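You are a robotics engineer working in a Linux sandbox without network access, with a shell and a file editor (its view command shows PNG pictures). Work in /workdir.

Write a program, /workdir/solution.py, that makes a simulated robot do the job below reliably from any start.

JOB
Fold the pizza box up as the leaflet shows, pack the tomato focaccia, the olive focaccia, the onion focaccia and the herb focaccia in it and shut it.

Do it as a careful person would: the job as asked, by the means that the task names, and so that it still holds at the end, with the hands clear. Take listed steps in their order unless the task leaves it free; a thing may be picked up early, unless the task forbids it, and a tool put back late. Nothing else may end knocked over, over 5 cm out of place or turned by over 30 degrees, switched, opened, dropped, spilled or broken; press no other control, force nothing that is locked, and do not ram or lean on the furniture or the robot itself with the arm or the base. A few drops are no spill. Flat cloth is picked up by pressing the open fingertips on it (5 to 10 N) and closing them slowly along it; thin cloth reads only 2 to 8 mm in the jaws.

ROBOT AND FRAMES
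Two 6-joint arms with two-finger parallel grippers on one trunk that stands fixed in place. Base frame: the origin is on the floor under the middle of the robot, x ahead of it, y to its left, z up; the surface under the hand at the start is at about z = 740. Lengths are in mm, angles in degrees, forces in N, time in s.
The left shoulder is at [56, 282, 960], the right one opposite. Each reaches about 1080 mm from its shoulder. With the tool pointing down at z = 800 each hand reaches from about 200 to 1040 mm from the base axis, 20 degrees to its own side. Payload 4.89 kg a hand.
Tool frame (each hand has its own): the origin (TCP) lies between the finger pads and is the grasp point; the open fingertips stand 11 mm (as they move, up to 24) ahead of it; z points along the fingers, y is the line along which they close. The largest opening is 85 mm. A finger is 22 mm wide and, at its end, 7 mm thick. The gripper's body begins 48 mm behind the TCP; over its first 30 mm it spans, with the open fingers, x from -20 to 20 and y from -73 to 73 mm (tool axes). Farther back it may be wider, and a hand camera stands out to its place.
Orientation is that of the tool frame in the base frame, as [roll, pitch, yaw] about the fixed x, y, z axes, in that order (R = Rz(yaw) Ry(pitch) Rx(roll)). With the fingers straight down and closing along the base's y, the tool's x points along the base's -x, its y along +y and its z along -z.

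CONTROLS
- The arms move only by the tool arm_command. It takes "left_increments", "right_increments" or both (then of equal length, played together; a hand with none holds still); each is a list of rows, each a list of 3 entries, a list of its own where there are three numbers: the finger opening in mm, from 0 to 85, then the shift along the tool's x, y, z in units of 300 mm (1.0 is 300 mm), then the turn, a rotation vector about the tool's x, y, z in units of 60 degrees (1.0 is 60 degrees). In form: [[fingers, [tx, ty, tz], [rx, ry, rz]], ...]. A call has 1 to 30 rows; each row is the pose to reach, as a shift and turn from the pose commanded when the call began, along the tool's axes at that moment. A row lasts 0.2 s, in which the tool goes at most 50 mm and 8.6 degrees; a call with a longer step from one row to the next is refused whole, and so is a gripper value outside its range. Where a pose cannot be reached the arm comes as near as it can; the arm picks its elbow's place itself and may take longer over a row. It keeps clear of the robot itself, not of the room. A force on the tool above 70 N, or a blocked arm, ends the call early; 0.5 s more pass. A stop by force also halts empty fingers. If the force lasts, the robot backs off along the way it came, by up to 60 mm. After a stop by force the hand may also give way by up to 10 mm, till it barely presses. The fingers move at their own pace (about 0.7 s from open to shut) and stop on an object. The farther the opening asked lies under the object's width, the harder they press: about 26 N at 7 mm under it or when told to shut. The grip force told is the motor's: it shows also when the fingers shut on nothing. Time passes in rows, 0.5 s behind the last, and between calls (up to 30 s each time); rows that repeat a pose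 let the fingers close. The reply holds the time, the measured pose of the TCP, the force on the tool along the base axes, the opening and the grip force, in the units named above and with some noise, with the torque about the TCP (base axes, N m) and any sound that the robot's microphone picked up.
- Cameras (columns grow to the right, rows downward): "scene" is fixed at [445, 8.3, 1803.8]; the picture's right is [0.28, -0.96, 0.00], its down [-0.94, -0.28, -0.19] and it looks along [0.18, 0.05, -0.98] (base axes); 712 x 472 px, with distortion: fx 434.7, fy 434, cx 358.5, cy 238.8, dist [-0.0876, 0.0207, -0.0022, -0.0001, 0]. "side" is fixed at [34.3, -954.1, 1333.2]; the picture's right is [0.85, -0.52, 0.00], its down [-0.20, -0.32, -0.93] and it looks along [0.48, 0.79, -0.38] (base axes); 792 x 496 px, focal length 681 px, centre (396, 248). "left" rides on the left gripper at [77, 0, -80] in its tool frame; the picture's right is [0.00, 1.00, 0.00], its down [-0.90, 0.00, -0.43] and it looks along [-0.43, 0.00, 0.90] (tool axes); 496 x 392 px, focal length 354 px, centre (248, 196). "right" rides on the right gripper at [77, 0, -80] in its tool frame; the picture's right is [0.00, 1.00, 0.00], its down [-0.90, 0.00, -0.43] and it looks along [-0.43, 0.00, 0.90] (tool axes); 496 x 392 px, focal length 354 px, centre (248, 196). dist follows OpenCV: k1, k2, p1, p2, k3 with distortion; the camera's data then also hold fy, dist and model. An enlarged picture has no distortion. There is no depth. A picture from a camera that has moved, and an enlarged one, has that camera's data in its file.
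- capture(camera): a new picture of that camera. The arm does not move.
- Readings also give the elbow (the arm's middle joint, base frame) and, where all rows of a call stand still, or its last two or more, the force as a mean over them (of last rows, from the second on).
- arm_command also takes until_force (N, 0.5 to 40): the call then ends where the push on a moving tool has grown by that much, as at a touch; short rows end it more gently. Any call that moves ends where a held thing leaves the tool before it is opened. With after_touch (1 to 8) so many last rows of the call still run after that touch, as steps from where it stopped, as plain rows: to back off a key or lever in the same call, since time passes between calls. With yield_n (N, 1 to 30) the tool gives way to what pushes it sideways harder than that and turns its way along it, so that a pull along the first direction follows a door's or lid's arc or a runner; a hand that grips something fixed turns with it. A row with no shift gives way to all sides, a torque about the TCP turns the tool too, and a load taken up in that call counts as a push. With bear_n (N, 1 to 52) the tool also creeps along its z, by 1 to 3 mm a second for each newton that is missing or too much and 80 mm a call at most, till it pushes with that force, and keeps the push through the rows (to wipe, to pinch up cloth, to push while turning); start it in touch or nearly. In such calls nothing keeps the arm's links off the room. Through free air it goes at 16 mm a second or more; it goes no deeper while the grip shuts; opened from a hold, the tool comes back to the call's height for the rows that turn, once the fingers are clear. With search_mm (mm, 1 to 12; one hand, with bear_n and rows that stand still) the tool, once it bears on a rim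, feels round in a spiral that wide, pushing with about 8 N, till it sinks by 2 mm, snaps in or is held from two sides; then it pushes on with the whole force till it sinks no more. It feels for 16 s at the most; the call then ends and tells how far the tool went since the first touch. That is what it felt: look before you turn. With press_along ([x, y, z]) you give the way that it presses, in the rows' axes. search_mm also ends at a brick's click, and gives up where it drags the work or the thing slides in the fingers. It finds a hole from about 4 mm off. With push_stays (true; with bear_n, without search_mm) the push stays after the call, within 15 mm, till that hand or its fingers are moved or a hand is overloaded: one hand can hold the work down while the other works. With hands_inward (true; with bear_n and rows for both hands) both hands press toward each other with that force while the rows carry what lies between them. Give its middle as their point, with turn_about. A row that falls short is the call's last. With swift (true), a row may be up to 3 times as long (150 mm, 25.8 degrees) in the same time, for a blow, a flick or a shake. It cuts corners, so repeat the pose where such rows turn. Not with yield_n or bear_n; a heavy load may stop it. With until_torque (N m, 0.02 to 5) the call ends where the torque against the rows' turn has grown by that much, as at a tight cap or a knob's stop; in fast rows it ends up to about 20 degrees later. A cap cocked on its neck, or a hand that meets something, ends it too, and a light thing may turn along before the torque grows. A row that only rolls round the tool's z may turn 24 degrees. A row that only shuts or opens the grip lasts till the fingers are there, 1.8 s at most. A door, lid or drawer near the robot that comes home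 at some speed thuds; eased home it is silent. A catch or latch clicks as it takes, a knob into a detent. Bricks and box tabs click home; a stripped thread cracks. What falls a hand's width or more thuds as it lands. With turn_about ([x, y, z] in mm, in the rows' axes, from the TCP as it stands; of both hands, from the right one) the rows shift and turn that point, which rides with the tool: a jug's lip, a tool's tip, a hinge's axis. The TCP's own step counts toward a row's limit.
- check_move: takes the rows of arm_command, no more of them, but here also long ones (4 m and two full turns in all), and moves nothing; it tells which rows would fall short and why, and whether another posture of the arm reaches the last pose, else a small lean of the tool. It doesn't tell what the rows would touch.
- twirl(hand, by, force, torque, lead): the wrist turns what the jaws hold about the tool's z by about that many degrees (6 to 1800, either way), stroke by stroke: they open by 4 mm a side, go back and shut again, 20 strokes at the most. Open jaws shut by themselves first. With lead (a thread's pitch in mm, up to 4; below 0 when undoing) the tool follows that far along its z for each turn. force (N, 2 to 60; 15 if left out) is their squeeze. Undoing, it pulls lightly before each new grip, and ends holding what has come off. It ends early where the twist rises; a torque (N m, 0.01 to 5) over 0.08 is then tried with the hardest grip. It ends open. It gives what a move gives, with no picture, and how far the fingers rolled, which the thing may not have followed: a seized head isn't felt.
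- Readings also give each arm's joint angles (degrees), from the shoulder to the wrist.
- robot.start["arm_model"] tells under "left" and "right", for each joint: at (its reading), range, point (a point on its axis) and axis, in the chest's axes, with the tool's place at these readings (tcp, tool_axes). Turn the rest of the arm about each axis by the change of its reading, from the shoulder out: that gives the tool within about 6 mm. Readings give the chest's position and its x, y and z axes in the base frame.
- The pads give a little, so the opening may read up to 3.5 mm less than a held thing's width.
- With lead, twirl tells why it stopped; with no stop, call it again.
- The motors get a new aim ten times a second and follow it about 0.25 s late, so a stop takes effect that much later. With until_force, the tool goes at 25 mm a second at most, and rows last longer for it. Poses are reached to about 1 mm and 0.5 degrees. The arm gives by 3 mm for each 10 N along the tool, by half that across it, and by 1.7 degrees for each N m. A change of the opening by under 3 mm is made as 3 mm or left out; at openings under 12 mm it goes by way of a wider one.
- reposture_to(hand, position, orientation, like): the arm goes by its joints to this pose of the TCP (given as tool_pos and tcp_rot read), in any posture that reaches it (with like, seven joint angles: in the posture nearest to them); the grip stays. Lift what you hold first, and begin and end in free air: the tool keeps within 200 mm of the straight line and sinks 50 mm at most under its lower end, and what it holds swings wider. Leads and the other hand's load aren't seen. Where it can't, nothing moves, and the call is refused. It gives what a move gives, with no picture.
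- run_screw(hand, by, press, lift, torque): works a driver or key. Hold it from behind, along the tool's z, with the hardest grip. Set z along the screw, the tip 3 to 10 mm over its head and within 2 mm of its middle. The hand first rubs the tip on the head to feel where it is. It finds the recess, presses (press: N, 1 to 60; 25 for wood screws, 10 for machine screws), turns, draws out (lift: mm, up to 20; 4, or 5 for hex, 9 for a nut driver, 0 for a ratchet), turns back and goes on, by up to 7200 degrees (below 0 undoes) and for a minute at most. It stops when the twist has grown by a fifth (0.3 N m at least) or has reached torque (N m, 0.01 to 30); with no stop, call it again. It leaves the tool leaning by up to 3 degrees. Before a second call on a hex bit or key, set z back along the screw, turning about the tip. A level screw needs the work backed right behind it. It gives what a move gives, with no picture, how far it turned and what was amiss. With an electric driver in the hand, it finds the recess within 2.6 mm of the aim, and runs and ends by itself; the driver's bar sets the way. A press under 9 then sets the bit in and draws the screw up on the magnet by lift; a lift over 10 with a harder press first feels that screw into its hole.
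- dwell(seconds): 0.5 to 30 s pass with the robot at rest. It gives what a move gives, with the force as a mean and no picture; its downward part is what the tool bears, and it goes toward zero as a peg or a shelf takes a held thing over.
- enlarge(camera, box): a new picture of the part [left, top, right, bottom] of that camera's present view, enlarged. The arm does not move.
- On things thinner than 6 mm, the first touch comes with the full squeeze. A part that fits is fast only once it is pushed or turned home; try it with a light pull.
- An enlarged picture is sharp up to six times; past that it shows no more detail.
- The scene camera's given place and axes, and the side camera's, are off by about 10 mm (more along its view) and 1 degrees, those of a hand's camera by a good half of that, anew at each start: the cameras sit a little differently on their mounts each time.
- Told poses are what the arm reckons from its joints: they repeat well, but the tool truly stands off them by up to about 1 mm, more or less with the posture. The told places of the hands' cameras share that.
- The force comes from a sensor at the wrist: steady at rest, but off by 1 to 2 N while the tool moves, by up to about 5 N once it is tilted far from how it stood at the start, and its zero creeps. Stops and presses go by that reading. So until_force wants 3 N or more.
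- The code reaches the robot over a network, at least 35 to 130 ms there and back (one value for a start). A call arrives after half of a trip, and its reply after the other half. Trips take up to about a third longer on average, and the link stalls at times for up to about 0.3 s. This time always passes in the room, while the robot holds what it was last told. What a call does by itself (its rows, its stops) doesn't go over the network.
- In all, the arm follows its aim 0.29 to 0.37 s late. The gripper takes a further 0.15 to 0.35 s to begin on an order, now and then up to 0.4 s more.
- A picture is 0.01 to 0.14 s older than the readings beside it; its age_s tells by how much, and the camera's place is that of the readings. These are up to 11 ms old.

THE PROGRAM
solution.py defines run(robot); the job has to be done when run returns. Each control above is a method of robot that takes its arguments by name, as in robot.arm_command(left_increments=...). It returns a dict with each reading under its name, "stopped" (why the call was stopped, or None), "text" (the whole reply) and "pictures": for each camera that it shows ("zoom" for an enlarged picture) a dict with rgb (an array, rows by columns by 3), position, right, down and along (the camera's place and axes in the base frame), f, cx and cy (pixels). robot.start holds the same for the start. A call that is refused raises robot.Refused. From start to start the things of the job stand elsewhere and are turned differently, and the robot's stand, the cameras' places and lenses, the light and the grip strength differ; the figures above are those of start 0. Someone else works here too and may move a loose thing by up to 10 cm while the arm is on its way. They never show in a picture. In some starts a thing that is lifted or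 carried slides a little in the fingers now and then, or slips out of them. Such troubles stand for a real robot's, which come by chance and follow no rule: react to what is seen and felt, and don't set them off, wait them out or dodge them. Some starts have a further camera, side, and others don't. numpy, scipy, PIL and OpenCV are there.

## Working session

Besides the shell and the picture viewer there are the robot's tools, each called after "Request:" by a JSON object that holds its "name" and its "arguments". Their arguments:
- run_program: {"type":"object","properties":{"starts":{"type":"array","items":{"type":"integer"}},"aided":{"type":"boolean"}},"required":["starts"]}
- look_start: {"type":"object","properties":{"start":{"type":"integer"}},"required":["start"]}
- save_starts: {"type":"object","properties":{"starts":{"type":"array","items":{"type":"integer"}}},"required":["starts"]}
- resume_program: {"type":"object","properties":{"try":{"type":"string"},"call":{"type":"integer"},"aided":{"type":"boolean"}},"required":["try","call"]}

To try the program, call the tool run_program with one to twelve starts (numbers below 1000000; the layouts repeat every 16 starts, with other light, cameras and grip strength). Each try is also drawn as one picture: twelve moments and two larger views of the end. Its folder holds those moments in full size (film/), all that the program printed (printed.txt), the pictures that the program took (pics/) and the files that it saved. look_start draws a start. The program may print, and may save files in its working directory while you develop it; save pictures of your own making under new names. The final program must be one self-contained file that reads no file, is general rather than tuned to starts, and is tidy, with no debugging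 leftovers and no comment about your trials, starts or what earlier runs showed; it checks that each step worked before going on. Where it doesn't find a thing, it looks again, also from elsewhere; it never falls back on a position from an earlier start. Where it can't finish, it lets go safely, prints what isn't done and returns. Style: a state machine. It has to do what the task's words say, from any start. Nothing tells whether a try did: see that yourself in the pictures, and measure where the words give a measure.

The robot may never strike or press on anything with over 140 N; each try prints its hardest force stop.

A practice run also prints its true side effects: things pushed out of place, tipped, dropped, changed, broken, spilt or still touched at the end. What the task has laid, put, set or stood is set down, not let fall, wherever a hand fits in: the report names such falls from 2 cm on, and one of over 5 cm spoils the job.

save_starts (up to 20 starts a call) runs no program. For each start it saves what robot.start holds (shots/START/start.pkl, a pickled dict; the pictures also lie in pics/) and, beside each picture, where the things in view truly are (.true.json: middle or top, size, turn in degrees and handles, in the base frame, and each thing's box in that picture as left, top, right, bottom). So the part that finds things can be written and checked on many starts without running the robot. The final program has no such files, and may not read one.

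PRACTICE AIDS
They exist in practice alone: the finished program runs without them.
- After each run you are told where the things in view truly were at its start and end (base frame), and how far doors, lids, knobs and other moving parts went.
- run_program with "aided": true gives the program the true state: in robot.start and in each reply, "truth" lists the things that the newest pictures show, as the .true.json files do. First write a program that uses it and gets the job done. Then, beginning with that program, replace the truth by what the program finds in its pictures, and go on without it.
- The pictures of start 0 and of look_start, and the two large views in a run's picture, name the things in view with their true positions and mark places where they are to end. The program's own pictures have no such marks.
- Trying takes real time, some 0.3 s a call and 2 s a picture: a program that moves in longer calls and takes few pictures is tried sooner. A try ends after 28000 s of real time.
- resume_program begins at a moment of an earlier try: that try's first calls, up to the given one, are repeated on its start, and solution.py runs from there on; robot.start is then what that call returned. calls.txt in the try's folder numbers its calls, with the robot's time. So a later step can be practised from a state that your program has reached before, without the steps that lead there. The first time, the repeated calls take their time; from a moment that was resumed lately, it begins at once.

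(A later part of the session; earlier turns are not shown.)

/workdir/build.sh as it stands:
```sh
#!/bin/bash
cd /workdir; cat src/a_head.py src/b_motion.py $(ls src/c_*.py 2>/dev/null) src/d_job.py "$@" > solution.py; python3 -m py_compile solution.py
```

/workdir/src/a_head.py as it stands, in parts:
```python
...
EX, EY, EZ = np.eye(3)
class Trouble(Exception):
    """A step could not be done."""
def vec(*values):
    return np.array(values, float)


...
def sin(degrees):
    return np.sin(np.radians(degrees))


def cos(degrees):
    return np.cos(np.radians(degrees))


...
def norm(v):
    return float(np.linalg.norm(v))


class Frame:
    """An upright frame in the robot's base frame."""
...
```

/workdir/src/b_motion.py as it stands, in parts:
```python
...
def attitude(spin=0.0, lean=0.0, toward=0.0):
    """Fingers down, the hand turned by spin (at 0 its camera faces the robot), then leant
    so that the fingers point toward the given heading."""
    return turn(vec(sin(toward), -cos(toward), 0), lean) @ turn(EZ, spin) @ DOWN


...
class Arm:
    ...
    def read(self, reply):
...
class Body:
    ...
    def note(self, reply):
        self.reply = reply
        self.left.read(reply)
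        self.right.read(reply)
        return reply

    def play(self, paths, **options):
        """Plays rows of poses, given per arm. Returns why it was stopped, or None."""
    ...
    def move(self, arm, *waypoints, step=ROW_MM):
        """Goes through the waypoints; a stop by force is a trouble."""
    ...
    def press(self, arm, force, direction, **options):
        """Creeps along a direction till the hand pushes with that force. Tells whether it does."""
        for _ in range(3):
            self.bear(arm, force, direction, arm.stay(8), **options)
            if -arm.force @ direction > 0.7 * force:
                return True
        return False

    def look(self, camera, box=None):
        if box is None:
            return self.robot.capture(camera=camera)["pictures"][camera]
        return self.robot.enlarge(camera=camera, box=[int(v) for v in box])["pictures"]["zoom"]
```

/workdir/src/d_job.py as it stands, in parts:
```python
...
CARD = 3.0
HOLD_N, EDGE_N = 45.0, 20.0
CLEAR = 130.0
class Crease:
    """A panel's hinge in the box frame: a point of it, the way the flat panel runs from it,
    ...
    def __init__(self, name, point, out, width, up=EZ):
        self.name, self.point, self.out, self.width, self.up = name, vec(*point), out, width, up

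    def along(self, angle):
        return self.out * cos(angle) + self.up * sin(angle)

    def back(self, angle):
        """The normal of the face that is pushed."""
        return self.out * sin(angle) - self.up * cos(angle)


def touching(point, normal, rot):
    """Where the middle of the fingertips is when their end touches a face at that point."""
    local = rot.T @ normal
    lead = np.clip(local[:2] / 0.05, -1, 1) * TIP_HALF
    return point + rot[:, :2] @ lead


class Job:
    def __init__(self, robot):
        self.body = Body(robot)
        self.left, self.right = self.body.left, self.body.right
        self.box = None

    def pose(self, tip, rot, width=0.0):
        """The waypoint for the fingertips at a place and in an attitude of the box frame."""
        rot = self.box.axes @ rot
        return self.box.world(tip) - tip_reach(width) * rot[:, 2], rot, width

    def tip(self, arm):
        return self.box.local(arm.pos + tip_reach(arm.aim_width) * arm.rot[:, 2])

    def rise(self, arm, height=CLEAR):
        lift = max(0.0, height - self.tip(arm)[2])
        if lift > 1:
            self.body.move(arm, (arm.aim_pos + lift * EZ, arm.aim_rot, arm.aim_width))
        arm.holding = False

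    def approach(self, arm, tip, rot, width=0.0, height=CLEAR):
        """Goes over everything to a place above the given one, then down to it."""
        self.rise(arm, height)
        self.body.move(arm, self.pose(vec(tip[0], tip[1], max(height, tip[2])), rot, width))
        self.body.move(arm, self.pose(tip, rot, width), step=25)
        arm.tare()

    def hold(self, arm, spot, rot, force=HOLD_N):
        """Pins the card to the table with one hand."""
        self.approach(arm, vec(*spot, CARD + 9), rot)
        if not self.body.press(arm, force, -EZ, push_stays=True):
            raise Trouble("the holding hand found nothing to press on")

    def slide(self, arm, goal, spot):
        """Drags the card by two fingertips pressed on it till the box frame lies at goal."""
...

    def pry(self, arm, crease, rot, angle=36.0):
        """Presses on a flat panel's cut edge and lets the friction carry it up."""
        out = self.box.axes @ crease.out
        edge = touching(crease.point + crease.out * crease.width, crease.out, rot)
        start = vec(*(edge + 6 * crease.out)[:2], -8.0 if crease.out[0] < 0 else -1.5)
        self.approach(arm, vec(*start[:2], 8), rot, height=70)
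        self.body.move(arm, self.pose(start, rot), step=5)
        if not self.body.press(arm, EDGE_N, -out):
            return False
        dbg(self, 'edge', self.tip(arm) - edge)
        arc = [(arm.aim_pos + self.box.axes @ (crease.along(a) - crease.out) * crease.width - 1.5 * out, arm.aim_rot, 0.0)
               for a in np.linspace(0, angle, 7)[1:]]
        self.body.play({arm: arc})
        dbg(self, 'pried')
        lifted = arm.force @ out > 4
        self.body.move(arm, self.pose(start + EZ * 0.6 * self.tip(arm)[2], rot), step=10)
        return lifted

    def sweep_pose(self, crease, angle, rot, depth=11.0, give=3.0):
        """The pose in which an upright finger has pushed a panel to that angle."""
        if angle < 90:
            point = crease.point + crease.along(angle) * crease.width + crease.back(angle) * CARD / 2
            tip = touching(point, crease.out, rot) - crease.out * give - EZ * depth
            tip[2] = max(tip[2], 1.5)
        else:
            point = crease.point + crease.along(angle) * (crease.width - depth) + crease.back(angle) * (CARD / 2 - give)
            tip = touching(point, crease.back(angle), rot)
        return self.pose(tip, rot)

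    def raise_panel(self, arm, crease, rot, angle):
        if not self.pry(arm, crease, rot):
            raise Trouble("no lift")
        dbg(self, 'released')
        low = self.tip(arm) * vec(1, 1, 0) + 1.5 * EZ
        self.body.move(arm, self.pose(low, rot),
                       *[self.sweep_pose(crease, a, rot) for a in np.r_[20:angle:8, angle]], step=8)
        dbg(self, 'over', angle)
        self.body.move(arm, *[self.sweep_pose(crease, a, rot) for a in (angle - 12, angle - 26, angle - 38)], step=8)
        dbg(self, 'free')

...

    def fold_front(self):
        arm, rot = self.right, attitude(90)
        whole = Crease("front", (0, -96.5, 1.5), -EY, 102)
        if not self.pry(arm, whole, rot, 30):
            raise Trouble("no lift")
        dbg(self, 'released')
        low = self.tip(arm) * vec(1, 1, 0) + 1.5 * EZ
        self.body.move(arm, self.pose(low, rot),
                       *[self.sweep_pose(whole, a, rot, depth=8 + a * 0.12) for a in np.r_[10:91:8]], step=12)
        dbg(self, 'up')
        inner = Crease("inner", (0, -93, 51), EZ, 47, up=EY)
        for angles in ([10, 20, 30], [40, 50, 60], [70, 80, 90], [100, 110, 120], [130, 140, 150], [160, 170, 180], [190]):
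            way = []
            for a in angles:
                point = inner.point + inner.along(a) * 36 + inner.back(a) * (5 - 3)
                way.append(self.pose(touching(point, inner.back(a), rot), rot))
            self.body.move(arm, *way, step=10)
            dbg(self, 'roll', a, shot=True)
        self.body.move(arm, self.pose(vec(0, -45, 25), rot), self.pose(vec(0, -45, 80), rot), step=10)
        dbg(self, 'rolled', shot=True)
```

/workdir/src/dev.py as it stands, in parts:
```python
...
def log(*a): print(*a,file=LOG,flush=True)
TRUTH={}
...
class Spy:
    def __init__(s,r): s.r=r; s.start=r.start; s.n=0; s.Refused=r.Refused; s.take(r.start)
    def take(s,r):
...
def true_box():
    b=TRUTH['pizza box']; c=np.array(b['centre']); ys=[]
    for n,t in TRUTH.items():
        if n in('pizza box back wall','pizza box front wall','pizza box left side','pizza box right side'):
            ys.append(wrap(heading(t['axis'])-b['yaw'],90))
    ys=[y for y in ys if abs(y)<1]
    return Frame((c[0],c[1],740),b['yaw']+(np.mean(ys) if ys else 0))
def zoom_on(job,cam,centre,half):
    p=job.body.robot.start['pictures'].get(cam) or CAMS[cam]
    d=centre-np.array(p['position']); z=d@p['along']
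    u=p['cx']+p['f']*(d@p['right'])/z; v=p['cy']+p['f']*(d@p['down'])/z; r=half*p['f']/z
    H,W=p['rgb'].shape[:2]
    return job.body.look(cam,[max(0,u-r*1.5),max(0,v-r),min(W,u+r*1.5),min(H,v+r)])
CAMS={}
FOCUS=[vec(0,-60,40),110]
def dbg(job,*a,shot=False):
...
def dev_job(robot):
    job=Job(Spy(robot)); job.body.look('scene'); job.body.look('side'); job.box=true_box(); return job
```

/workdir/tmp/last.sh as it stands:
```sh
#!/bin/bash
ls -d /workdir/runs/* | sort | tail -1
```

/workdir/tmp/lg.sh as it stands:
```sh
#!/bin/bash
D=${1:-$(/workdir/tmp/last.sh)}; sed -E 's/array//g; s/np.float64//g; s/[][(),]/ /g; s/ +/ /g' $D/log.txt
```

```bash
cd /workdir && python3 - <<'E'
import re
s=open('src/d_job.py').read()
i=s.index("    def raise_panel")
s=s[:i]+'''    def settle(self, arm, waypoint, seconds):
        """Makes up for the arm's give, then keeps the crease bent so that it takes a set."""
        for _ in range(2):
            miss = waypoint[0] - arm.pos
            if norm(miss) > 1:
                self.body.move(arm, (arm.aim_pos + miss, *waypoint[1:]), step=3)
        self.body.wait(seconds)

    def raise_panel(self, arm, crease, rot, angle, seconds=8):
        if not self.pry(arm, crease, rot):
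            raise Trouble("no lift")
        low = self.tip(arm) * vec(1, 1, 0) + 1.5 * EZ
        self.body.move(arm, self.pose(low, rot),
                       *[self.sweep_pose(crease, a, rot) for a in np.r_[20:angle:10, angle]], step=10)
        self.settle(arm, self.sweep_pose(crease, angle, rot, give=0), seconds)
        dbg(self, 'over', angle)
        self.body.move(arm, *[self.sweep_pose(crease, a, rot) for a in np.arange(angle - 15, 65, -15)], step=12)
        dbg(self, 'free')

    def ear_pose(self, crease, angle, rot, give=0.7):
        point = crease.point + crease.along(angle) * 42 + crease.back(angle) * (CARD / 2 - give)
        return self.pose(touching(point, crease.back(angle), rot), rot)

    def fold_ear(self, arm, sx, sy, angle, seconds=8):
        crease = Crease("ear", (92.5 * sx, 93.2 * sy, 22), sy * EY, 56, up=-sx * EX)
        rot = attitude(0, 28, -90 * sy)
        start = touching(crease.point + crease.out * 36 + 14 * sx * EX, sx * EX, rot)
        self.approach(arm, start, rot, height=75)
        self.body.move(arm, *[self.ear_pose(crease, a, rot) for a in np.r_[0:angle:12, angle]], step=12)
        self.settle(arm, self.ear_pose(crease, angle, rot, give=0), seconds)
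        dbg(self, 'ear over', angle)
        self.body.move(arm, *[self.ear_pose(crease, a, rot) for a in np.arange(angle - 15, 65, -15)], step=12)
        dbg(self, 'ear free')

    def fold_sides(self):
        self.hold(self.right, (0, -10), attitude(0, 35, 90))
        for sx in (-1, 1):
            self.raise_panel(self.left, Crease("side", (91.5 * sx, 25, 1.5), sx * EX, 48.5), attitude(), 147)

    def fold_ears(self):
        for sx in (1, -1):
            self.fold_ear(self.left, sx, 1, 152)
        self.rise(self.left)
        self.rise(self.right)
        self.body.move(self.right, self.pose(vec(0, -150, CLEAR), attitude(0, 28, 90)))
        self.box = true_box()
        self.hold(self.left, (0, 10), attitude(0, 35, -90))
        for sx in (-1, 1):
            self.fold_ear(self.right, sx, -1, 146)

'''+s[s.index("    def fold_front"):]
open('src/d_job.py','w').write(s)
s=open('src/b_motion.py').read()
s=s.replace('''    def look(self''','''    def wait(self, seconds):
        self.note(self.robot.dwell(seconds=seconds))

    def look(self''')
open('src/b_motion.py','w').write(s)
s=open('src/dev.py').read()
s=s.replace("def __init__(s,r): s.r=r; s.start=r.start;","def __init__(s,r): s.r=r; s.start={**{k:v for k,v in pickle.load(open('/workdir/shots/0/start.pkl','rb')).items() if k in('arm_model','pictures')},**{k:v for k,v in r.start.items() if k!='pictures'}} if 'arm_model' not in r.start else r.start;")
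open('src/dev.py','w').write(s)
E
cat > src/x.py <<'E'
def run(robot):
    job=dev_job(robot); b=job.body
    try:
        job.slide(job.left,Frame((478+105,130,740),0),(0,60)); dbg(job,'slid'); job.box=true_box()
        job.rise(job.left); job.body.move(job.left,job.pose(vec(-100,100,130),attitude()))
        job.fold_sides(); dbg(job,'sides',shot=True); job.box=true_box()
        job.fold_ears(); job.rise(job.right); dbg(job,'ears',shot=True)
    except Trouble as e: log('TROUBLE',e)
E
./build.sh src/dev.py src/x.py
```

```text
(no output)
```

Request:
{"name": "run_program", "arguments": {"starts": [0], "aided": true}}

```text
start 0: the program ran to its end; ended at 60 s after 46 calls; force stops 0; side effects: pizza carton is still touched; picture: runs/017_start0/film.png
truly, at the start (base frame, mm): pizza box middle [623.0, 130.0, 741.0], turned -4.0 degrees; tomato focaccia middle [816.0, -169.0, 760.0], turned 113.0 degrees; pizza box inside top [624.0, 132.0, 743.0], turned -4.0 degrees; olive focaccia middle [744.0, -205.0, 760.0], turned 107.0 degrees; onion focaccia middle [666.0, -225.0, 760.0], turned 113.0 degrees; herb focaccia middle [594.0, -261.0, 760.0], turned 107.0 degrees; pizza box right back ear middle [746.0, 243.0, 741.0], turned to 0.0 degrees (shut 90.0, open 0.0); pizza box back wall middle [631.0, 251.0, 741.0], turned to -0.0 degrees (shut 90.0, open 0.0); pizza box right lid wing middle [744.0, 362.0, 741.0], turned to 0.0 degrees (shut 90.0, open 0.0); pizza box lid middle [638.0, 366.0, 741.0], turned to 0.0 degrees (shut 90.0, open 0.0); pizza box right side middle [739.0, 123.0, 741.0], turned to 0.0 degrees (shut 90.0, open 0.0); pizza box left back ear middle [516.0, 257.0, 741.0], turned to 0.0 degrees (shut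 90.0, open 0.0); pizza box left lid wing middle [533.0, 376.0, 741.0], turned to 0.0 degrees (shut 90.0, open 0.0); pizza box lid flap middle [645.0, 477.0, 741.0], turned to 0.0 degrees (shut 90.0, open 0.0); pizza box left side middle [508.0, 137.0, 741.0], turned to 0.0 degrees (shut 90.0, open 0.0); pizza box right front ear middle [731.0, 1.0, 741.0], turned to -0.0 degrees (shut 90.0, open 0.0)
truly, at the end (base frame, mm): pizza box middle [589.0, 130.0, 741.0], turned -2.0 degrees; tomato focaccia middle [816.0, -169.0, 760.0], turned 113.0 degrees; pizza box inside top [589.0, 131.0, 743.0], turned -2.0 degrees; olive focaccia middle [744.0, -205.0, 760.0], turned 107.0 degrees; onion focaccia middle [666.0, -225.0, 760.0], turned 113.0 degrees; herb focaccia middle [594.0, -261.0, 760.0], turned 107.0 degrees; pizza box right side middle [705.0, 126.0, 744.0], turned to 4.9 degrees (shut 90.0, open 0.0); pizza box left side middle [495.0, 132.0, 766.0], turned to 83.5 degrees (shut 90.0, open 0.0); pizza box front wall middle [586.0, 9.0, 742.0], turned to 0.1 degrees (shut 90.0, open 0.0); pizza box right back ear middle [708.0, 246.0, 744.0], turned to 0.0 degrees (shut 90.0, open 0.0); pizza box wall top middle [585.0, -18.0, 742.0], turned to 0.0 degrees (shut 90.0, open 0.0); pizza box left front ear middle [491.0, 10.0, 765.0], turned to -0.4 degrees (shut 90.0, open 0.0); pizza box back wall middle [593.0, 250.0, 741.0], turned to 0.0 degrees (shut 90.0, open 0.0); pizza box inner wall middle [584.0, -45.0, 742.0], turned to -0.0 degrees (shut 90.0, open 0.0); pizza box right front ear middle [701.0, 4.0, 744.0], turned to 0.0 degrees (shut 90.0, open 0.0); pizza box left back ear middle [498.0, 252.0, 765.0], turned to -0.4 degrees (shut 90.0, open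 0.0)
truly, parts that move: pizza box right back ear turns from 90 (shut) to 0 (open) degrees: 0 at the start, 0 to 0 on the way, 0 at the end; pizza box back wall turns from 90 (shut) to 0 (open) degrees: -0 at the start, -0 to -0 on the way, 0 at the end; pizza box right lid wing turns from 90 (shut) to 0 (open) degrees: 0 at the start, 0 to 0 on the way, 0 at the end; pizza box lid turns from 90 (shut) to 0 (open) degrees: 0 at the start, 0 to 0 on the way, -0 at the end; pizza box right side turns from 90 (shut) to 0 (open) degrees: 0 at the start, 0 to 4.9 on the way, 4.9 at the end; pizza box left back ear turns from 90 (shut) to 0 (open) degrees: 0 at the start, -13.2 to 0.2 on the way, -0.4 at the end; pizza box left lid wing turns from 90 (shut) to 0 (open) degrees: 0 at the start, 0 to 0 on the way, 0 at the end; pizza box lid flap turns from 90 (shut) to 0 (open) degrees: 0 at the start, 0 to 0 on the way, 0 at the end
```

```bash
cd /workdir && tmp/lg.sh; cat runs/017_start0/calls.txt | tail -22 | cut -c1-220
```

```text
#9 slid | | L -0.2 59.8 54.6 F -0.3 0.2 -0.9 | box 3. 0. -1.1
#20 edge 5.5 0.7 -9.9 | | L -145.5 25.7 -8.4 F -19. 3.3 4.4 | box 4. -0.9 -0.6
#23 pried | nS=38 | L -135.1 26.1 20.8 F -17.1 2. 5. | box 6. -0.9 -1.1
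#30 over 147 | nB=-13 nS=141 nF=-13 | L -71.6 24.9 22.8 F -2.6 0. 10. | box 6. -0.9 -1.1
#33 free | nB=-0 nS=84 nF=-0 | L -115.6 24.9 36.4 F 0.6 0.1 -0.1 | box 6. -0.9 -1.1
#40 edge 3.2 1.3 -1.2 | | L 154.2 26.3 0.3 F 19.5 2.8 -0.7 | box 4. -0.9 -0.6
#43 pried | fS=5 | L 136.9 25. 27.4 F -0. 0.2 -0.5 | box 3. 0.1 -0.6
TROUBLE no lift
25 29.0 s capture
26 30.5 s arm_command
27 34.3 s arm_command
28 35.2 s arm_command
29 36.2 s arm_command
30 44.8 s dwell
31 44.9 s capture
32 45.0 s capture
33 47.0 s arm_command
34 47.1 s capture
35 47.2 s capture
36 48.2 s arm_command
37 50.3 s arm_command
38 51.7 s arm_command
39 53.8 s arm_command
40 56.1 s arm_command
41 56.2 s capture
42 56.3 s capture
43 58.3 s arm_command
44 58.4 s capture
45 58.5 s capture
46 59.9 s arm_command
```

```bash
cd /workdir && cat > src/x.py <<'E'
def ang(job,name):
    job.body.look('side'); job.body.look('scene'); return round(TRUTH['pizza box '+name]['now'],1)
def run(robot):
    log(list(robot.start.keys()))
    job=dev_job(robot); b=job.body; arm=job.left; job.right.holding=True; arm.aim_width=0.0
    try:
        cr=Crease("side",(91.5,25,1.5),EX,48.5); rot=attitude()
        out=job.box.axes@cr.out
        for z,N in[(-1.5,20),(-4,20),(-6,20),(-4,15),(-4,26)]:
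            edge=touching(cr.point+cr.out*cr.width,cr.out,rot)
            start=vec(*(edge+6*cr.out)[:2],z)
            job.approach(arm,vec(*start[:2],8),rot,height=70 if job.tip(arm)[0]<100 else 8)
            b.move(arm,job.pose(start,rot),step=5)
            log('z',z,'N',N,'down',job.tip(arm),arm.force)
            b.press(arm,N,-out)
            log('  pressed',job.tip(arm),arm.force,ang(job,'right side'))
            arc=[(arm.aim_pos+job.box.axes@(cr.along(a)-cr.out)*cr.width-1.0*out,arm.aim_rot,0.0) for a in(6,12+(-z-1.5))]
            b.play({arm:arc})
            log('  lifted',job.tip(arm),arm.force,ang(job,'right side'))
            for i in range(2):
                b.wait(1.5); log('  later',job.tip(arm),arm.force,ang(job,'right side'))
            b.move(arm,job.pose(start+10*EZ,rot),step=10)
            log('  off',ang(job,'right side'))
    except Trouble as e: log('TROUBLE',e)
E
./build.sh src/dev.py src/x.py
```

```text
(no output)
```

Request:
{"name": "resume_program", "arguments": {"try": "017_start0", "call": 35, "aided": true}}

```text
start 0: the program ran to its end; ended at 123 s after 98 calls; force stops 0; side effects: pizza carton is still touched; picture: runs/018_start0/film.png
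truly, at the start (base frame, mm): pizza box middle [623.0, 130.0, 741.0], turned -4.0 degrees; tomato focaccia middle [816.0, -169.0, 760.0], turned 113.0 degrees; pizza box inside top [624.0, 132.0, 743.0], turned -4.0 degrees; olive focaccia middle [744.0, -205.0, 760.0], turned 107.0 degrees; onion focaccia middle [666.0, -225.0, 760.0], turned 113.0 degrees; herb focaccia middle [594.0, -261.0, 760.0], turned 107.0 degrees; pizza box right back ear middle [746.0, 243.0, 741.0], turned to 0.0 degrees (shut 90.0, open 0.0); pizza box back wall middle [631.0, 251.0, 741.0], turned to -0.0 degrees (shut 90.0, open 0.0); pizza box right lid wing middle [744.0, 362.0, 741.0], turned to 0.0 degrees (shut 90.0, open 0.0); pizza box lid middle [638.0, 366.0, 741.0], turned to 0.0 degrees (shut 90.0, open 0.0); pizza box right side middle [739.0, 123.0, 741.0], turned to 0.0 degrees (shut 90.0, open 0.0); pizza box left back ear middle [516.0, 257.0, 741.0], turned to 0.0 degrees (shut 90.0, open 0.0); pizza box left lid wing middle [533.0, 376.0, 741.0], turned to 0.0 degrees (shut 90.0, open 0.0); pizza box lid flap middle [645.0, 477.0, 741.0], turned to 0.0 degrees (shut 90.0, open 0.0); pizza box left side middle [508.0, 137.0, 741.0], turned to 0.0 degrees (shut 90.0, open 0.0); pizza box right front ear middle [731.0, 1.0, 741.0], turned to -0.0 degrees (shut 90.0, open 0.0)
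truly, at the end (base frame, mm): pizza box middle [586.0, 131.0, 741.0], turned 0.0 degrees; tomato focaccia middle [816.0, -169.0, 760.0], turned 113.0 degrees; pizza box inside top [586.0, 133.0, 743.0], turned 0.0 degrees; olive focaccia middle [744.0, -205.0, 760.0], turned 107.0 degrees; onion focaccia middle [666.0, -225.0, 760.0], turned 113.0 degrees; herb focaccia middle [594.0, -261.0, 760.0], turned 107.0 degrees; pizza box right side middle [702.0, 130.0, 742.0], turned to 0.9 degrees (shut 90.0, open 0.0); pizza box left side middle [492.0, 132.0, 766.0], turned to 83.5 degrees (shut 90.0, open 0.0); pizza box front wall middle [585.0, 10.0, 741.0], turned to 0.0 degrees (shut 90.0, open 0.0); pizza box right back ear middle [702.0, 251.0, 742.0], turned to 0.0 degrees (shut 90.0, open 0.0); pizza box wall top middle [585.0, -17.0, 742.0], turned to -0.0 degrees (shut 90.0, open 0.0); pizza box left front ear middle [491.0, 9.0, 765.0], turned to -0.4 degrees (shut 90.0, open 0.0); pizza box back wall middle [587.0, 252.0, 741.0], turned to 0.0 degrees (shut 90.0, open 0.0); pizza box right front ear middle [701.0, 8.0, 742.0], turned to 0.0 degrees (shut 90.0, open 0.0); pizza box inner wall middle [585.0, -44.0, 742.0], turned to -0.0 degrees (shut 90.0, open 0.0); pizza box left back ear middle [492.0, 252.0, 765.0], turned to -0.4 degrees (shut 90.0, open 0.0)
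truly, parts that move: pizza box right back ear turns from 90 (shut) to 0 (open) degrees: 0 at the start, 0 to 0 on the way, 0 at the end; pizza box back wall turns from 90 (shut) to 0 (open) degrees: -0 at the start, -0 to -0 on the way, 0 at the end; pizza box right lid wing turns from 90 (shut) to 0 (open) degrees: 0 at the start, 0 to 0 on the way, 0 at the end; pizza box lid turns from 90 (shut) to 0 (open) degrees: 0 at the start, 0 to 0 on the way, -0 at the end; pizza box right side turns from 90 (shut) to 0 (open) degrees: 0 at the start, 0 to 13.7 on the way, 0.9 at the end; pizza box left back ear turns from 90 (shut) to 0 (open) degrees: 0 at the start, -13.2 to 0.2 on the way, -0.4 at the end; pizza box left lid wing turns from 90 (shut) to 0 (open) degrees: 0 at the start, 0 to 0 on the way, 0 at the end; pizza box lid flap turns from 90 (shut) to 0 (open) degrees: 0 at the start, 0 to 0 on the way, 0 at the end
```

```bash
cd /workdir && tmp/lg.sh
```

```text
 'stopped' 'text' 't' 'left_tool_pos' 'left_tcp_rot' 'left_ft_force' 'left_ft_torque' 'left_width' 'left_gripper_force' 'left_joint angles' 'left_elbow' 'right_tool_pos' 'right_tcp_rot' 'right_ft_force' 'right_still pressing with' 'right_ft_torque' 'right_width' 'right_gripper_force' 'right_joint angles' 'right_elbow' 'chest position' 'chest axes' 'taken' 'truth' 'pictures' 'arm_model' 
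z -1.5 N 20 down 156.7 25.2 -0.4 0.1 0.4 3.4 
 pressed 148.2 25.9 0.3 18.7 0.8 -0.1 0.4
 lifted 146.3 26.5 9.8 19.1 1.3 -2.2 12.1
 later 146.2 26.6 9.9 18.5 1.6 -2. 12.2
 later 145.9 26.7 9.9 17.7 2.1 -2. 12.2
 off 0.6
z -4 N 20 down 157. 24.9 -0.2 -2.7 -1.6 9.7 
 pressed 147.2 25.1 -0.2 20.1 -0.4 4.9 0.6
 lifted 144.8 26.3 10.1 21.4 0.3 -0.7 13.0
 later 144.6 26.5 10.2 20.5 0.7 -0.7 13.1
 later 144.3 26.6 10.2 20.2 0.8 -0.3 13.1
 off 1.0
z -6 N 20 down 157.2 24.9 -0.3 -1.8 1.4 13.5 
 pressed 145.9 25. 0. 19.8 -0.6 8.9 1.0
 lifted 144.2 25.5 9.5 23.9 -0.4 -0.5 12.7
 later 143.9 25.6 9.6 23.7 0.1 -0.4 12.7
 later 143.7 25.8 9.6 22.8 0.3 -0.4 12.7
 off 0.7
z -4 N 15 down 157.5 24.9 -0.3 -1.5 0.8 7.1 
 pressed 145.2 24.9 0. 14. -2.4 5.9 0.7
 lifted 143.8 25.2 9.8 18.7 -1.6 -1.7 12.4
 later 143.7 25.3 9.8 18.2 -1.1 -1.8 12.4
 later 143.6 25.5 9.8 17.7 -0.8 -1.6 12.4
 off 0.2
z -4 N 26 down 157.1 24.4 -0.2 -3.5 0.6 8.5 
 pressed 144.6 25.2 0. 24.6 -2.1 2.1 0.2
 lifted 142.3 26. 11. 25. 0.3 -1.3 13.6
 later 142.1 26.2 11.2 24.4 0.3 -1.2 13.7
 later 142. 26.4 11.1 23.8 0.7 -1. 13.7
 off 0.9
```

```bash
cd /workdir && python3 - <<'E'
s=open('src/d_job.py').read()
i=s.index("    def pry"); j=s.index("    def sweep_pose")
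s=s[:i]+'''    def pry(self, arm, crease, rot, angle=36.0):
        """Presses on a flat panel's cut edge and lets the friction carry it up."""
        out = self.box.axes @ crease.out
        edge = touching(crease.point + crease.out * crease.width, crease.out, rot) * vec(1, 1, 0)
        start = edge + 8 * crease.out
        self.approach(arm, start + 8 * EZ, rot, height=70)
        for _ in range(4):
            self.body.move(arm, self.pose(start - 4 * EZ, rot), self.pose(edge - 3 * crease.out - 4 * EZ, rot), step=5)
            passed = 0
            while arm.force @ out < 0.88 * EDGE_N and passed < 12:
                more = np.clip((EDGE_N - arm.force @ out) / 2.2, 1.5, 6)
                self.body.move(arm, (arm.aim_pos - more * out, arm.aim_rot, 0.0), step=5)
                passed = (edge - self.tip(arm)) @ crease.out
            dbg(self, 'edge', self.tip(arm) - edge)
            if passed < 12:
                arc = [self.box.axes @ (crease.along(a) - crease.out) * crease.width + 3 * EZ - out
                       for a in np.linspace(0, angle, 7)[1:]]
                self.body.play({arm: [(arm.aim_pos + shift, arm.aim_rot, 0.0) for shift in arc]})
            dbg(self, 'pried')
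            lifted = arm.force @ out > 3
            self.body.move(arm, self.pose(start + EZ * max(4, 0.6 * self.tip(arm)[2]), rot), step=10)
            if lifted:
                return
        raise Trouble(f"the {crease.name} would not lift")

'''+s[j:]
s=s.replace('''        if not self.pry(arm, crease, rot):
            raise Trouble("no lift")
        low = self.tip(arm) * vec(1, 1, 0) + 1.5 * EZ
''','''        self.pry(arm, crease, rot)
        low = self.tip(arm) * vec(1, 1, 0) + 1.5 * EZ + aside
        crease = Crease(crease.name, crease.point + aside, crease.out, crease.width)
''').replace("def raise_panel(self, arm, crease, rot, angle, seconds=8):","def raise_panel(self, arm, crease, rot, angle, aside, seconds=8):")
s=s.replace('''Crease("side", (91.5 * sx, 25, 1.5), sx * EX, 48.5), attitude(), 147)''','''Crease("side", (91.5 * sx, -10, 1.5), sx * EX, 48.5), attitude(), 147, 35 * EY)''')
s=s.replace('''        if not self.pry(arm, whole, rot, 30):
            raise Trouble("no lift")
''','''        self.pry(arm, whole, rot, 30)
''')
open('src/d_job.py','w').write(s)
s=open('src/dev.py').read()
i=s.index("s.start={**{k"); j=s.index("else r.start;")
s=s[:i]+"s.start=r.start;"+s[j+len("else r.start;"):]
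s=s.replace("p=job.body.robot.start['pictures'].get(cam) or CAMS[cam]","p=CAMS[cam]")
s=s.replace("job.box=true_box(); return job","job.box=true_box()\n    for arm in(job.left,job.right):\n        arm.holding=(arm.side+'_still pressing with') in robot.start\n        if arm.width<3: arm.aim_width=0.0\n    return job")
open('src/dev.py','w').write(s)
E
cat > src/x.py <<'E'
def run(robot):
    job=dev_job(robot); b=job.body
    try:
        job.slide(job.left,Frame((478+105,130,740),0),(0,60)); dbg(job,'slid'); job.box=true_box()
        job.rise(job.left); job.body.move(job.left,job.pose(vec(-100,100,130),attitude()))
        job.fold_sides(); dbg(job,'sides',shot=True); job.box=true_box()
        job.fold_ears(); job.rise(job.right); dbg(job,'ears',shot=True)
    except Trouble as e: log('TROUBLE',e)
E
./build.sh src/dev.py src/x.py
```

```text
(no output)
```

Request:
{"name": "run_program", "arguments": {"starts": [0], "aided": true}}

```text
start 0: the program ran to its end; ended at 170 s after 108 calls; force stops 0; side effects: pizza carton is still touched; picture: runs/019_start0/film.png
truly, at the start (base frame, mm): pizza box middle [623.0, 130.0, 741.0], turned -4.0 degrees; tomato focaccia middle [816.0, -169.0, 760.0], turned 113.0 degrees; pizza box inside top [624.0, 132.0, 743.0], turned -4.0 degrees; olive focaccia middle [744.0, -205.0, 760.0], turned 107.0 degrees; onion focaccia middle [666.0, -225.0, 760.0], turned 113.0 degrees; herb focaccia middle [594.0, -261.0, 760.0], turned 107.0 degrees; pizza box right back ear middle [746.0, 243.0, 741.0], turned to 0.0 degrees (shut 90.0, open 0.0); pizza box back wall middle [631.0, 251.0, 741.0], turned to -0.0 degrees (shut 90.0, open 0.0); pizza box right lid wing middle [744.0, 362.0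, 741.0], turned to 0.0 degrees (shut 90.0, open 0.0); pizza box lid middle [638.0, 366.0, 741.0], turned to 0.0 degrees (shut 90.0, open 0.0); pizza box right side middle [739.0, 123.0, 741.0], turned to 0.0 degrees (shut 90.0, open 0.0); pizza box left back ear middle [516.0, 257.0, 741.0], turned to 0.0 degrees (shut 90.0, open 0.0); pizza box left lid wing middle [533.0, 376.0, 741.0], turned to 0.0 degrees (shut 90.0, open 0.0); pizza box lid flap middle [645.0, 477.0, 741.0], turned to 0.0 degrees (shut 90.0, open 0.0); pizza box left side middle [508.0, 137.0, 741.0], turned to 0.0 degrees (shut 90.0, open 0.0); pizza box right front ear middle [731.0, 1.0, 741.0], turned to -0.0 degrees (shut 90.0, open 0.0)
truly, at the end (base frame, mm): pizza box middle [591.0, 127.0, 741.0], turned -6.0 degrees; tomato focaccia middle [816.0, -169.0, 760.0], turned 113.0 degrees; pizza box inside top [591.0, 128.0, 743.0], turned -6.0 degrees; olive focaccia middle [744.0, -205.0, 760.0], turned 107.0 degrees; onion focaccia middle [666.0, -225.0, 760.0], turned 113.0 degrees; herb focaccia middle [594.0, -261.0, 760.0], turned 107.0 degrees; pizza box left back ear middle [532.0, 225.0, 770.0], turned to 92.0 degrees (shut 90.0, open 0.0); pizza box left side middle [496.0, 136.0, 765.0], turned to 80.3 degrees (shut 90.0, open 0.0); pizza box back wall middle [603.0, 247.0, 742.0], turned to 0.3 degrees (shut 90.0, open 0.0); pizza box right side middle [687.0, 117.0, 765.0], turned to 77.9 degrees (shut 90.0, open 0.0); pizza box right front ear middle [686.0, -4.0, 763.0], turned to -21.7 degrees (shut 90.0, open 0.0); pizza box left front ear middle [515.0, 38.0, 770.0], turned to 85.1 degrees (shut 90.0, open 0.0); pizza box right back ear middle [701.0, 236.0, 764.0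], turned to -4.7 degrees (shut 90.0, open 0.0); pizza box front wall middle [579.0, 6.0, 742.0], turned to 0.4 degrees (shut 90.0, open 0.0); pizza box wall top middle [577.0, -21.0, 742.0], turned to -0.0 degrees (shut 90.0, open 0.0); pizza box inner wall middle [574.0, -48.0, 742.0], turned to -0.0 degrees (shut 90.0, open 0.0)
truly, parts that move: pizza box right back ear turns from 90 (shut) to 0 (open) degrees: 0 at the start, -59.6 to 0.1 on the way, -4.7 at the end; pizza box back wall turns from 90 (shut) to 0 (open) degrees: -0 at the start, -0 to 0.4 on the way, 0.3 at the end; pizza box right lid wing turns from 90 (shut) to 0 (open) degrees: 0 at the start, 0 to 0.2 on the way, 0.2 at the end; pizza box lid turns from 90 (shut) to 0 (open) degrees: 0 at the start, -0.5 to 0 on the way, -0.4 at the end; pizza box right side turns from 90 (shut) to 0 (open) degrees: 0 at the start, 0 to 154.9 on the way, 77.9 at the end; pizza box left back ear turns from 90 (shut) to 0 (open) degrees: 0 at the start, -14.8 to 154.8 on the way, 92 at the end; pizza box left lid wing turns from 90 (shut) to 0 (open) degrees: 0 at the start, 0 to 0.2 on the way, 0.2 at the end; pizza box lid flap turns from 90 (shut) to 0 (open) degrees: 0 at the start, 0 to 0 on the way, 0 at the end
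```

```bash
cd /workdir && tmp/lg.sh
```

```text
#9 slid | | L 0.2 60.1 54.4 F -0.3 0.1 -1. | box 3. 0. -1.1
#22 edge 4.9 0.6 -3.9 | | L -146.1 -9.4 -3.9 F -21.2 1.2 6.5 | box 4. 0.1 0.0
#25 pried | nS=41 | L -134. -9. 27.6 F -15.5 1.7 5.1 | box 5. 0.1 -0.6
#32 over 147 | nB=-15 nS=142 nF=-15 | L -71.7 25. 22.5 F -2.6 -0.6 10.1 | box 6. 0.1 -0.6
#35 free | nB=-0 nS=84 nF=-1 | L -115.8 25. 36.3 F 0.5 0.3 -0.5 | box 6. 0.1 -0.6
#41 edge 4.5 -0.5 0.1 | | L 155.5 -10.5 0.1 F 19. -0.1 3.9 | box 6. 0.1 -0.6
#44 pried | fS=41 | L 143.3 -10. 31.5 F 14.3 -0.5 4.4 | box 4. 0.1 0.0
#51 over 147 | fB=-60 fS=155 fF=-60 | L 68.7 24.7 20.5 F 6.6 1.1 5.4 | box 4. 1.1 0.0
#54 free | fB=-32 fS=92 fF=-32 | L 115.6 25.1 36. F -0.2 -0. -0.4 | box 4. 1.1 0.0
#56 sides | | L 115.6 25.1 36. F -0.2 -0. -0.4 | box 4. 1.1 0.0 shot 0
#64 ear over 152 | fB=-5 | L 60.5 62.3 19.2 F -3.8 -6. -33.9 | box 1.1 -6. -4.0
#67 ear free | | L 63. 109.7 18.8 F -3.3 -5.7 -33.9 | box 1.1 -6. -4.0
#74 ear over 152 | nB=155 nS=79 | L -61.5 62.9 19. F 0.6 0.8 -0.2 | box 1.1 -5. -4.0
#77 ear free | nB=92 | L -63.3 109. 18.5 F 0.7 -0.1 -0.2 | box 1.1 -5. -4.0
#89 ear over 146 | nS=80 nF=144 | R -57.1 -64.4 19.1 F 0.3 -0.8 -0.5 | box 1. 0.1 -0.6
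#92 ear free | nF=85 | R -64.2 -113. 18.9 F -0.4 -0. -0.4 | box 1. 0.1 -0.6
#99 ear over 146 | fS=78 fF=-22 | R 57.6 -64.5 18.7 F -0.1 9.8 -40.9 | box 1. 0.1 -0.6
#102 ear free | | R 64.3 -113.3 18.9 F 0.2 10.8 -40.9 | box 1. 0.1 -0.6
#105 ears | | | box 1. 0.1 -0.6 shot 1
```

```bash
cd /workdir && python3 - <<'E'
s=open('src/d_job.py').read()
i=s.index("    def sweep_pose"); j=s.index("    def settle")
s=s[:i]+'''    def sweep_pose(self, crease, angle, rot, depth=11.0):
        """The pose in which an upright finger has pushed a panel to that angle, up to 90."""
        point = crease.point + crease.along(angle) * crease.width + crease.back(angle) * CARD / 2
        tip = touching(point, crease.out, rot) - crease.out * 3 - EZ * depth
        return self.pose(vec(*tip[:2], max(tip[2], 1.5)), rot)

'''+s[j:]
i=s.index("    def raise_panel"); j=s.index("    def ear_pose")
s=s[:i]+'''    def raise_panel(self, arm, crease, rot, angle, aside, seconds=8):
        """Lifts a flat panel and folds it over till its edge lies under the fingertip."""
        self.pry(arm, crease, rot)
        low = self.tip(arm) * vec(1, 1, 0) + 1.5 * EZ + aside
        crease = Crease(crease.name, crease.point + aside, crease.out, crease.width)
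        sweep = [self.sweep_pose(crease, a, rot) for a in range(20, 91, 10)]
        over = self.pose(crease.point + crease.along(angle) * crease.width + crease.back(angle) * CARD / 2, rot)
        self.body.move(arm, self.pose(low, rot), *sweep, over, step=10)
        self.settle(arm, over, seconds)
        dbg(self, 'over', angle)
        self.body.move(arm, sweep[-1], sweep[-3], step=14)
        dbg(self, 'free')

'''+s[j:]
s=s.replace("attitude(), 147, 35 * EY)","attitude(), 141, 35 * EY)").replace("crease.out * 36 + 14 * sx * EX","crease.out * 36 + 22 * sx * EX")
open('src/d_job.py','w').write(s)
E
cat > src/x.py <<'E'
def run(robot):
    job=dev_job(robot); b=job.body
    try:
        job.raise_panel(job.left, Crease("side", (91.5, -10, 1.5), EX, 48.5), attitude(), 141, 35 * EY)
        dbg(job,'sides',shot=True); job.box=true_box()
        job.fold_ears(); job.rise(job.right); dbg(job,'ears',shot=True)
    except Trouble as e: log('TROUBLE',e)
E
./build.sh src/dev.py src/x.py
```

```text
(no output)
```

Request:
{"name": "resume_program", "arguments": {"try": "019_start0", "call": 37, "aided": true}}

```text
start 0: the program ran to its end; ended at 172 s after 78 calls; force stops 0; side effects: pizza carton is still touched; picture: runs/020_start0/film.png
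truly, at the start (base frame, mm): pizza box middle [623.0, 130.0, 741.0], turned -4.0 degrees; tomato focaccia middle [816.0, -169.0, 760.0], turned 113.0 degrees; pizza box inside top [624.0, 132.0, 743.0], turned -4.0 degrees; olive focaccia middle [744.0, -205.0, 760.0], turned 107.0 degrees; onion focaccia middle [666.0, -225.0, 760.0], turned 113.0 degrees; herb focaccia middle [594.0, -261.0, 760.0], turned 107.0 degrees; pizza box right back ear middle [746.0, 243.0, 741.0], turned to 0.0 degrees (shut 90.0, open 0.0); pizza box back wall middle [631.0, 251.0, 741.0], turned to -0.0 degrees (shut 90.0, open 0.0); pizza box right lid wing middle [744.0, 362.0, 741.0], turned to 0.0 degrees (shut 90.0, open 0.0); pizza box lid middle [638.0, 366.0, 741.0], turned to 0.0 degrees (shut 90.0, open 0.0); pizza box right side middle [739.0, 123.0, 741.0], turned to 0.0 degrees (shut 90.0, open 0.0); pizza box left back ear middle [516.0, 257.0, 741.0], turned to 0.0 degrees (shut 90.0, open 0.0); pizza box left lid wing middle [533.0, 376.0, 741.0], turned to 0.0 degrees (shut 90.0, open 0.0); pizza box lid flap middle [645.0, 477.0, 741.0], turned to 0.0 degrees (shut 90.0, open 0.0); pizza box left side middle [508.0, 137.0, 741.0], turned to 0.0 degrees (shut 90.0, open 0.0); pizza box right front ear middle [731.0, 1.0, 741.0], turned to -0.0 degrees (shut 90.0, open 0.0)
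truly, at the end (base frame, mm): pizza box middle [591.0, 130.0, 741.0], turned -2.0 degrees; tomato focaccia middle [816.0, -169.0, 760.0], turned 113.0 degrees; pizza box inside top [591.0, 132.0, 743.0], turned -2.0 degrees; olive focaccia middle [744.0, -205.0, 760.0], turned 107.0 degrees; onion focaccia middle [666.0, -225.0, 760.0], turned 113.0 degrees; herb focaccia middle [594.0, -261.0, 760.0], turned 107.0 degrees; pizza box left back ear middle [524.0, 226.0, 770.0], turned to 88.5 degrees (shut 90.0, open 0.0); pizza box left side middle [495.0, 133.0, 765.0], turned to 79.2 degrees (shut 90.0, open 0.0); pizza box back wall middle [594.0, 251.0, 741.0], turned to 0.0 degrees (shut 90.0, open 0.0); pizza box right side middle [687.0, 127.0, 765.0], turned to 78.0 degrees (shut 90.0, open 0.0); pizza box right back ear middle [664.0, 223.0, 771.0], turned to 86.7 degrees (shut 90.0, open 0.0); pizza box right front ear middle [656.0, 32.0, 771.0], turned to 84.3 degrees (shut 90.0, open 0.0); pizza box left front ear middle [520.0, 36.0, 771.0], turned to 83.7 degrees (shut 90.0, open 0.0); pizza box front wall middle [587.0, 9.0, 742.0], turned to 0.0 degrees (shut 90.0, open 0.0); pizza box wall top middle [586.0, -18.0, 742.0], turned to -0.0 degrees (shut 90.0, open 0.0); pizza box inner wall middle [585.0, -45.0, 742.0], turned to -0.0 degrees (shut 90.0, open 0.0)
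truly, parts that move: pizza box right back ear turns from 90 (shut) to 0 (open) degrees: 0 at the start, -8.6 to 147.7 on the way, 86.7 at the end; pizza box back wall turns from 90 (shut) to 0 (open) degrees: -0 at the start, -0 to -0 on the way, 0 at the end; pizza box right lid wing turns from 90 (shut) to 0 (open) degrees: 0 at the start, 0 to 0 on the way, 0 at the end; pizza box lid turns from 90 (shut) to 0 (open) degrees: 0 at the start, 0 to 0 on the way, -0 at the end; pizza box right side turns from 90 (shut) to 0 (open) degrees: 0 at the start, 0 to 138.7 on the way, 78 at the end; pizza box left back ear turns from 90 (shut) to 0 (open) degrees: 0 at the start, -14.8 to 149.2 on the way, 88.5 at the end; pizza box left lid wing turns from 90 (shut) to 0 (open) degrees: 0 at the start, 0 to 0 on the way, 0 at the end; pizza box lid flap turns from 90 (shut) to 0 (open) degrees: 0 at the start, 0 to 0 on the way, 0 at the end
```

```bash
cd /workdir && tmp/lg.sh; tail -3 $(tmp/last.sh)/calls.txt
```

```text
#9 edge -1.1 -0.3 0.1 | nS=84 | L 149.9 -10.3 0.1 F 20. -1.1 2.2 | box -1. -0. 0.0
#12 pried | fS=41 | L 137.5 -9.7 31.1 F 15. -0.4 4.3 | box -2. 0.9 0.6
#19 over 141 | fS=139 fF=-9 fB=-9 | L 54.3 25. 33.6 F -0.5 -2.6 9.1 | box -2. 0.9 0.6
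#22 free | fS=82 fF=-1 fB=-1 | L 117. 24.6 35. F 0.3 -0.8 -0.8 | box -2. 0.9 0.6
#24 sides | | L 117. 24.6 35. F 0.3 -0.8 -0.8 | box -2. 0.9 0.6 shot 0
#33 ear over 152 | fS=76 fB=146 | L 61.2 62.6 18.9 F -0.5 0.7 0. | box 0. 0. 0.0
#36 ear free | fB=87 | L 62.4 109.1 18.9 F -0.9 -0.4 -0.2 | box 0. 0. 0.0
#43 ear over 152 | nS=79 nB=149 | L -60.7 61.6 18.5 F 0.2 0.5 -0.3 | box 0. 0. 0.0
#46 ear free | nB=88 | L -62.9 108.5 18.6 F 0.3 -0.2 -1.1 | box 0. 0. 0.0
#59 ear over 146 | nF=142 | R -56.2 -65.1 18.2 F 0.4 -0.5 0.2 | box 1. 0. -0.6
#62 ear free | nF=84 | R -64. -113.2 19. F -0.6 0.2 -0.1 | box 1. 0. -0.6
#69 ear over 146 | fS=78 fF=142 | R 57.1 -64.4 18.5 F -0.6 -0.5 -0.7 | box 2. 0. -0.6
#72 ear free | fF=84 | R 63.8 -113.1 18.5 F -0.4 0.8 -0.6 | box 2. 0. -0.6
#75 ears | | | box 2. 0. -0.6 shot 1
113 171.8 s enlarge
114 172.1 s capture
115 172.2 s capture
```

View /workdir/runs/020_start0/shot01.png

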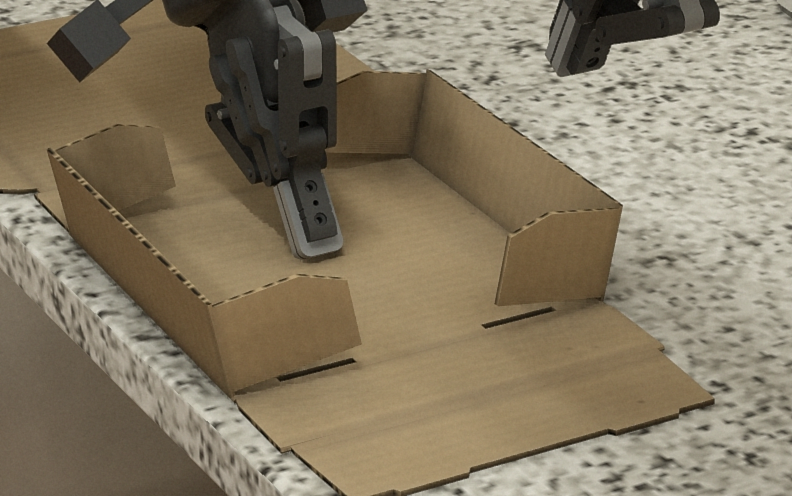

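```bash
cd /workdir && python3 - <<'E'
s=open('src/d_job.py').read()
s=s[:s.index("    def fold_front")]+'''    def raise_front(self):
        arm, rot = self.right, attitude(0)
        whole = Crease("front wall", (0, -96.5, 1.5), -EY, 102)
        self.pry(arm, whole, rot, 28)
        low = self.tip(arm) * vec(1, 1, 0) + 1.5 * EZ
        self.body.move(arm, self.pose(low, rot),
                       *[self.sweep_pose(whole, a, rot, depth=10 + a * 0.1) for a in np.r_[15:91:15]], step=14)
        dbg(self, 'up', shot=True)

    def straddle(self, inner, lean, width):
        """The waypoint with the inner edge of the right hand's inner fingertip at (Y, Z)."""
        middle = vec(0, *inner) - width / 2 * vec(0, cos(lean), sin(lean))
        return self.pose(middle, attitude(0, lean, 90), width)

    def roll_front(self):
        arm = self.right
        self.body.move(arm, self.straddle((-106, 88), 25, 0), step=14)
        for w in (14, 28, 40):
            self.body.move(arm, self.straddle((-108, 88), 25, w))
        dbg(self, 'open', shot=True)
        for part in ([(-95, 87), (-83, 82)], [(-72, 73), (-65, 63)], [(-62, 51)]):
            self.body.move(arm, *[self.straddle(p, 25, 40) for p in part], step=6)
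            dbg(self, 'roll', part[-1], shot=True)
        for z, lean in ((40, 20), (30, 10), (22, 0)):
            self.body.move(arm, self.straddle((-62.3, z), lean, 36 / cos(lean)), step=5)
            dbg(self, 'down', z, shot=True)
        for w in (28, 21, 16, 12):
            self.body.move(arm, self.straddle((-98.3 + w, 20), 0, w))
            self.body.move(arm, self.straddle((-98.3 + w, 20), 0, w))
            dbg(self, 'pinch', w, arm.width, arm.grip, shot=True)
'''
s=s.replace("self.hold(self.left, (0, 10), attitude(0, 35, -90))","self.hold(self.left, (0, 30), attitude(0, 35, -90))")
open('src/d_job.py','w').write(s)
E
cat > src/x.py <<'E'
def run(robot):
    job=dev_job(robot); b=job.body; FOCUS[:]=[vec(0,-90,45),75]
    try:
        job.hold(job.left, (0, 30), attitude(0, 35, -90)); dbg(job,'held'); job.box=true_box()
        job.raise_front(); job.roll_front()
    except Trouble as e: log('TROUBLE',e)
E
./build.sh src/dev.py src/x.py
```

```text
(no output)
```

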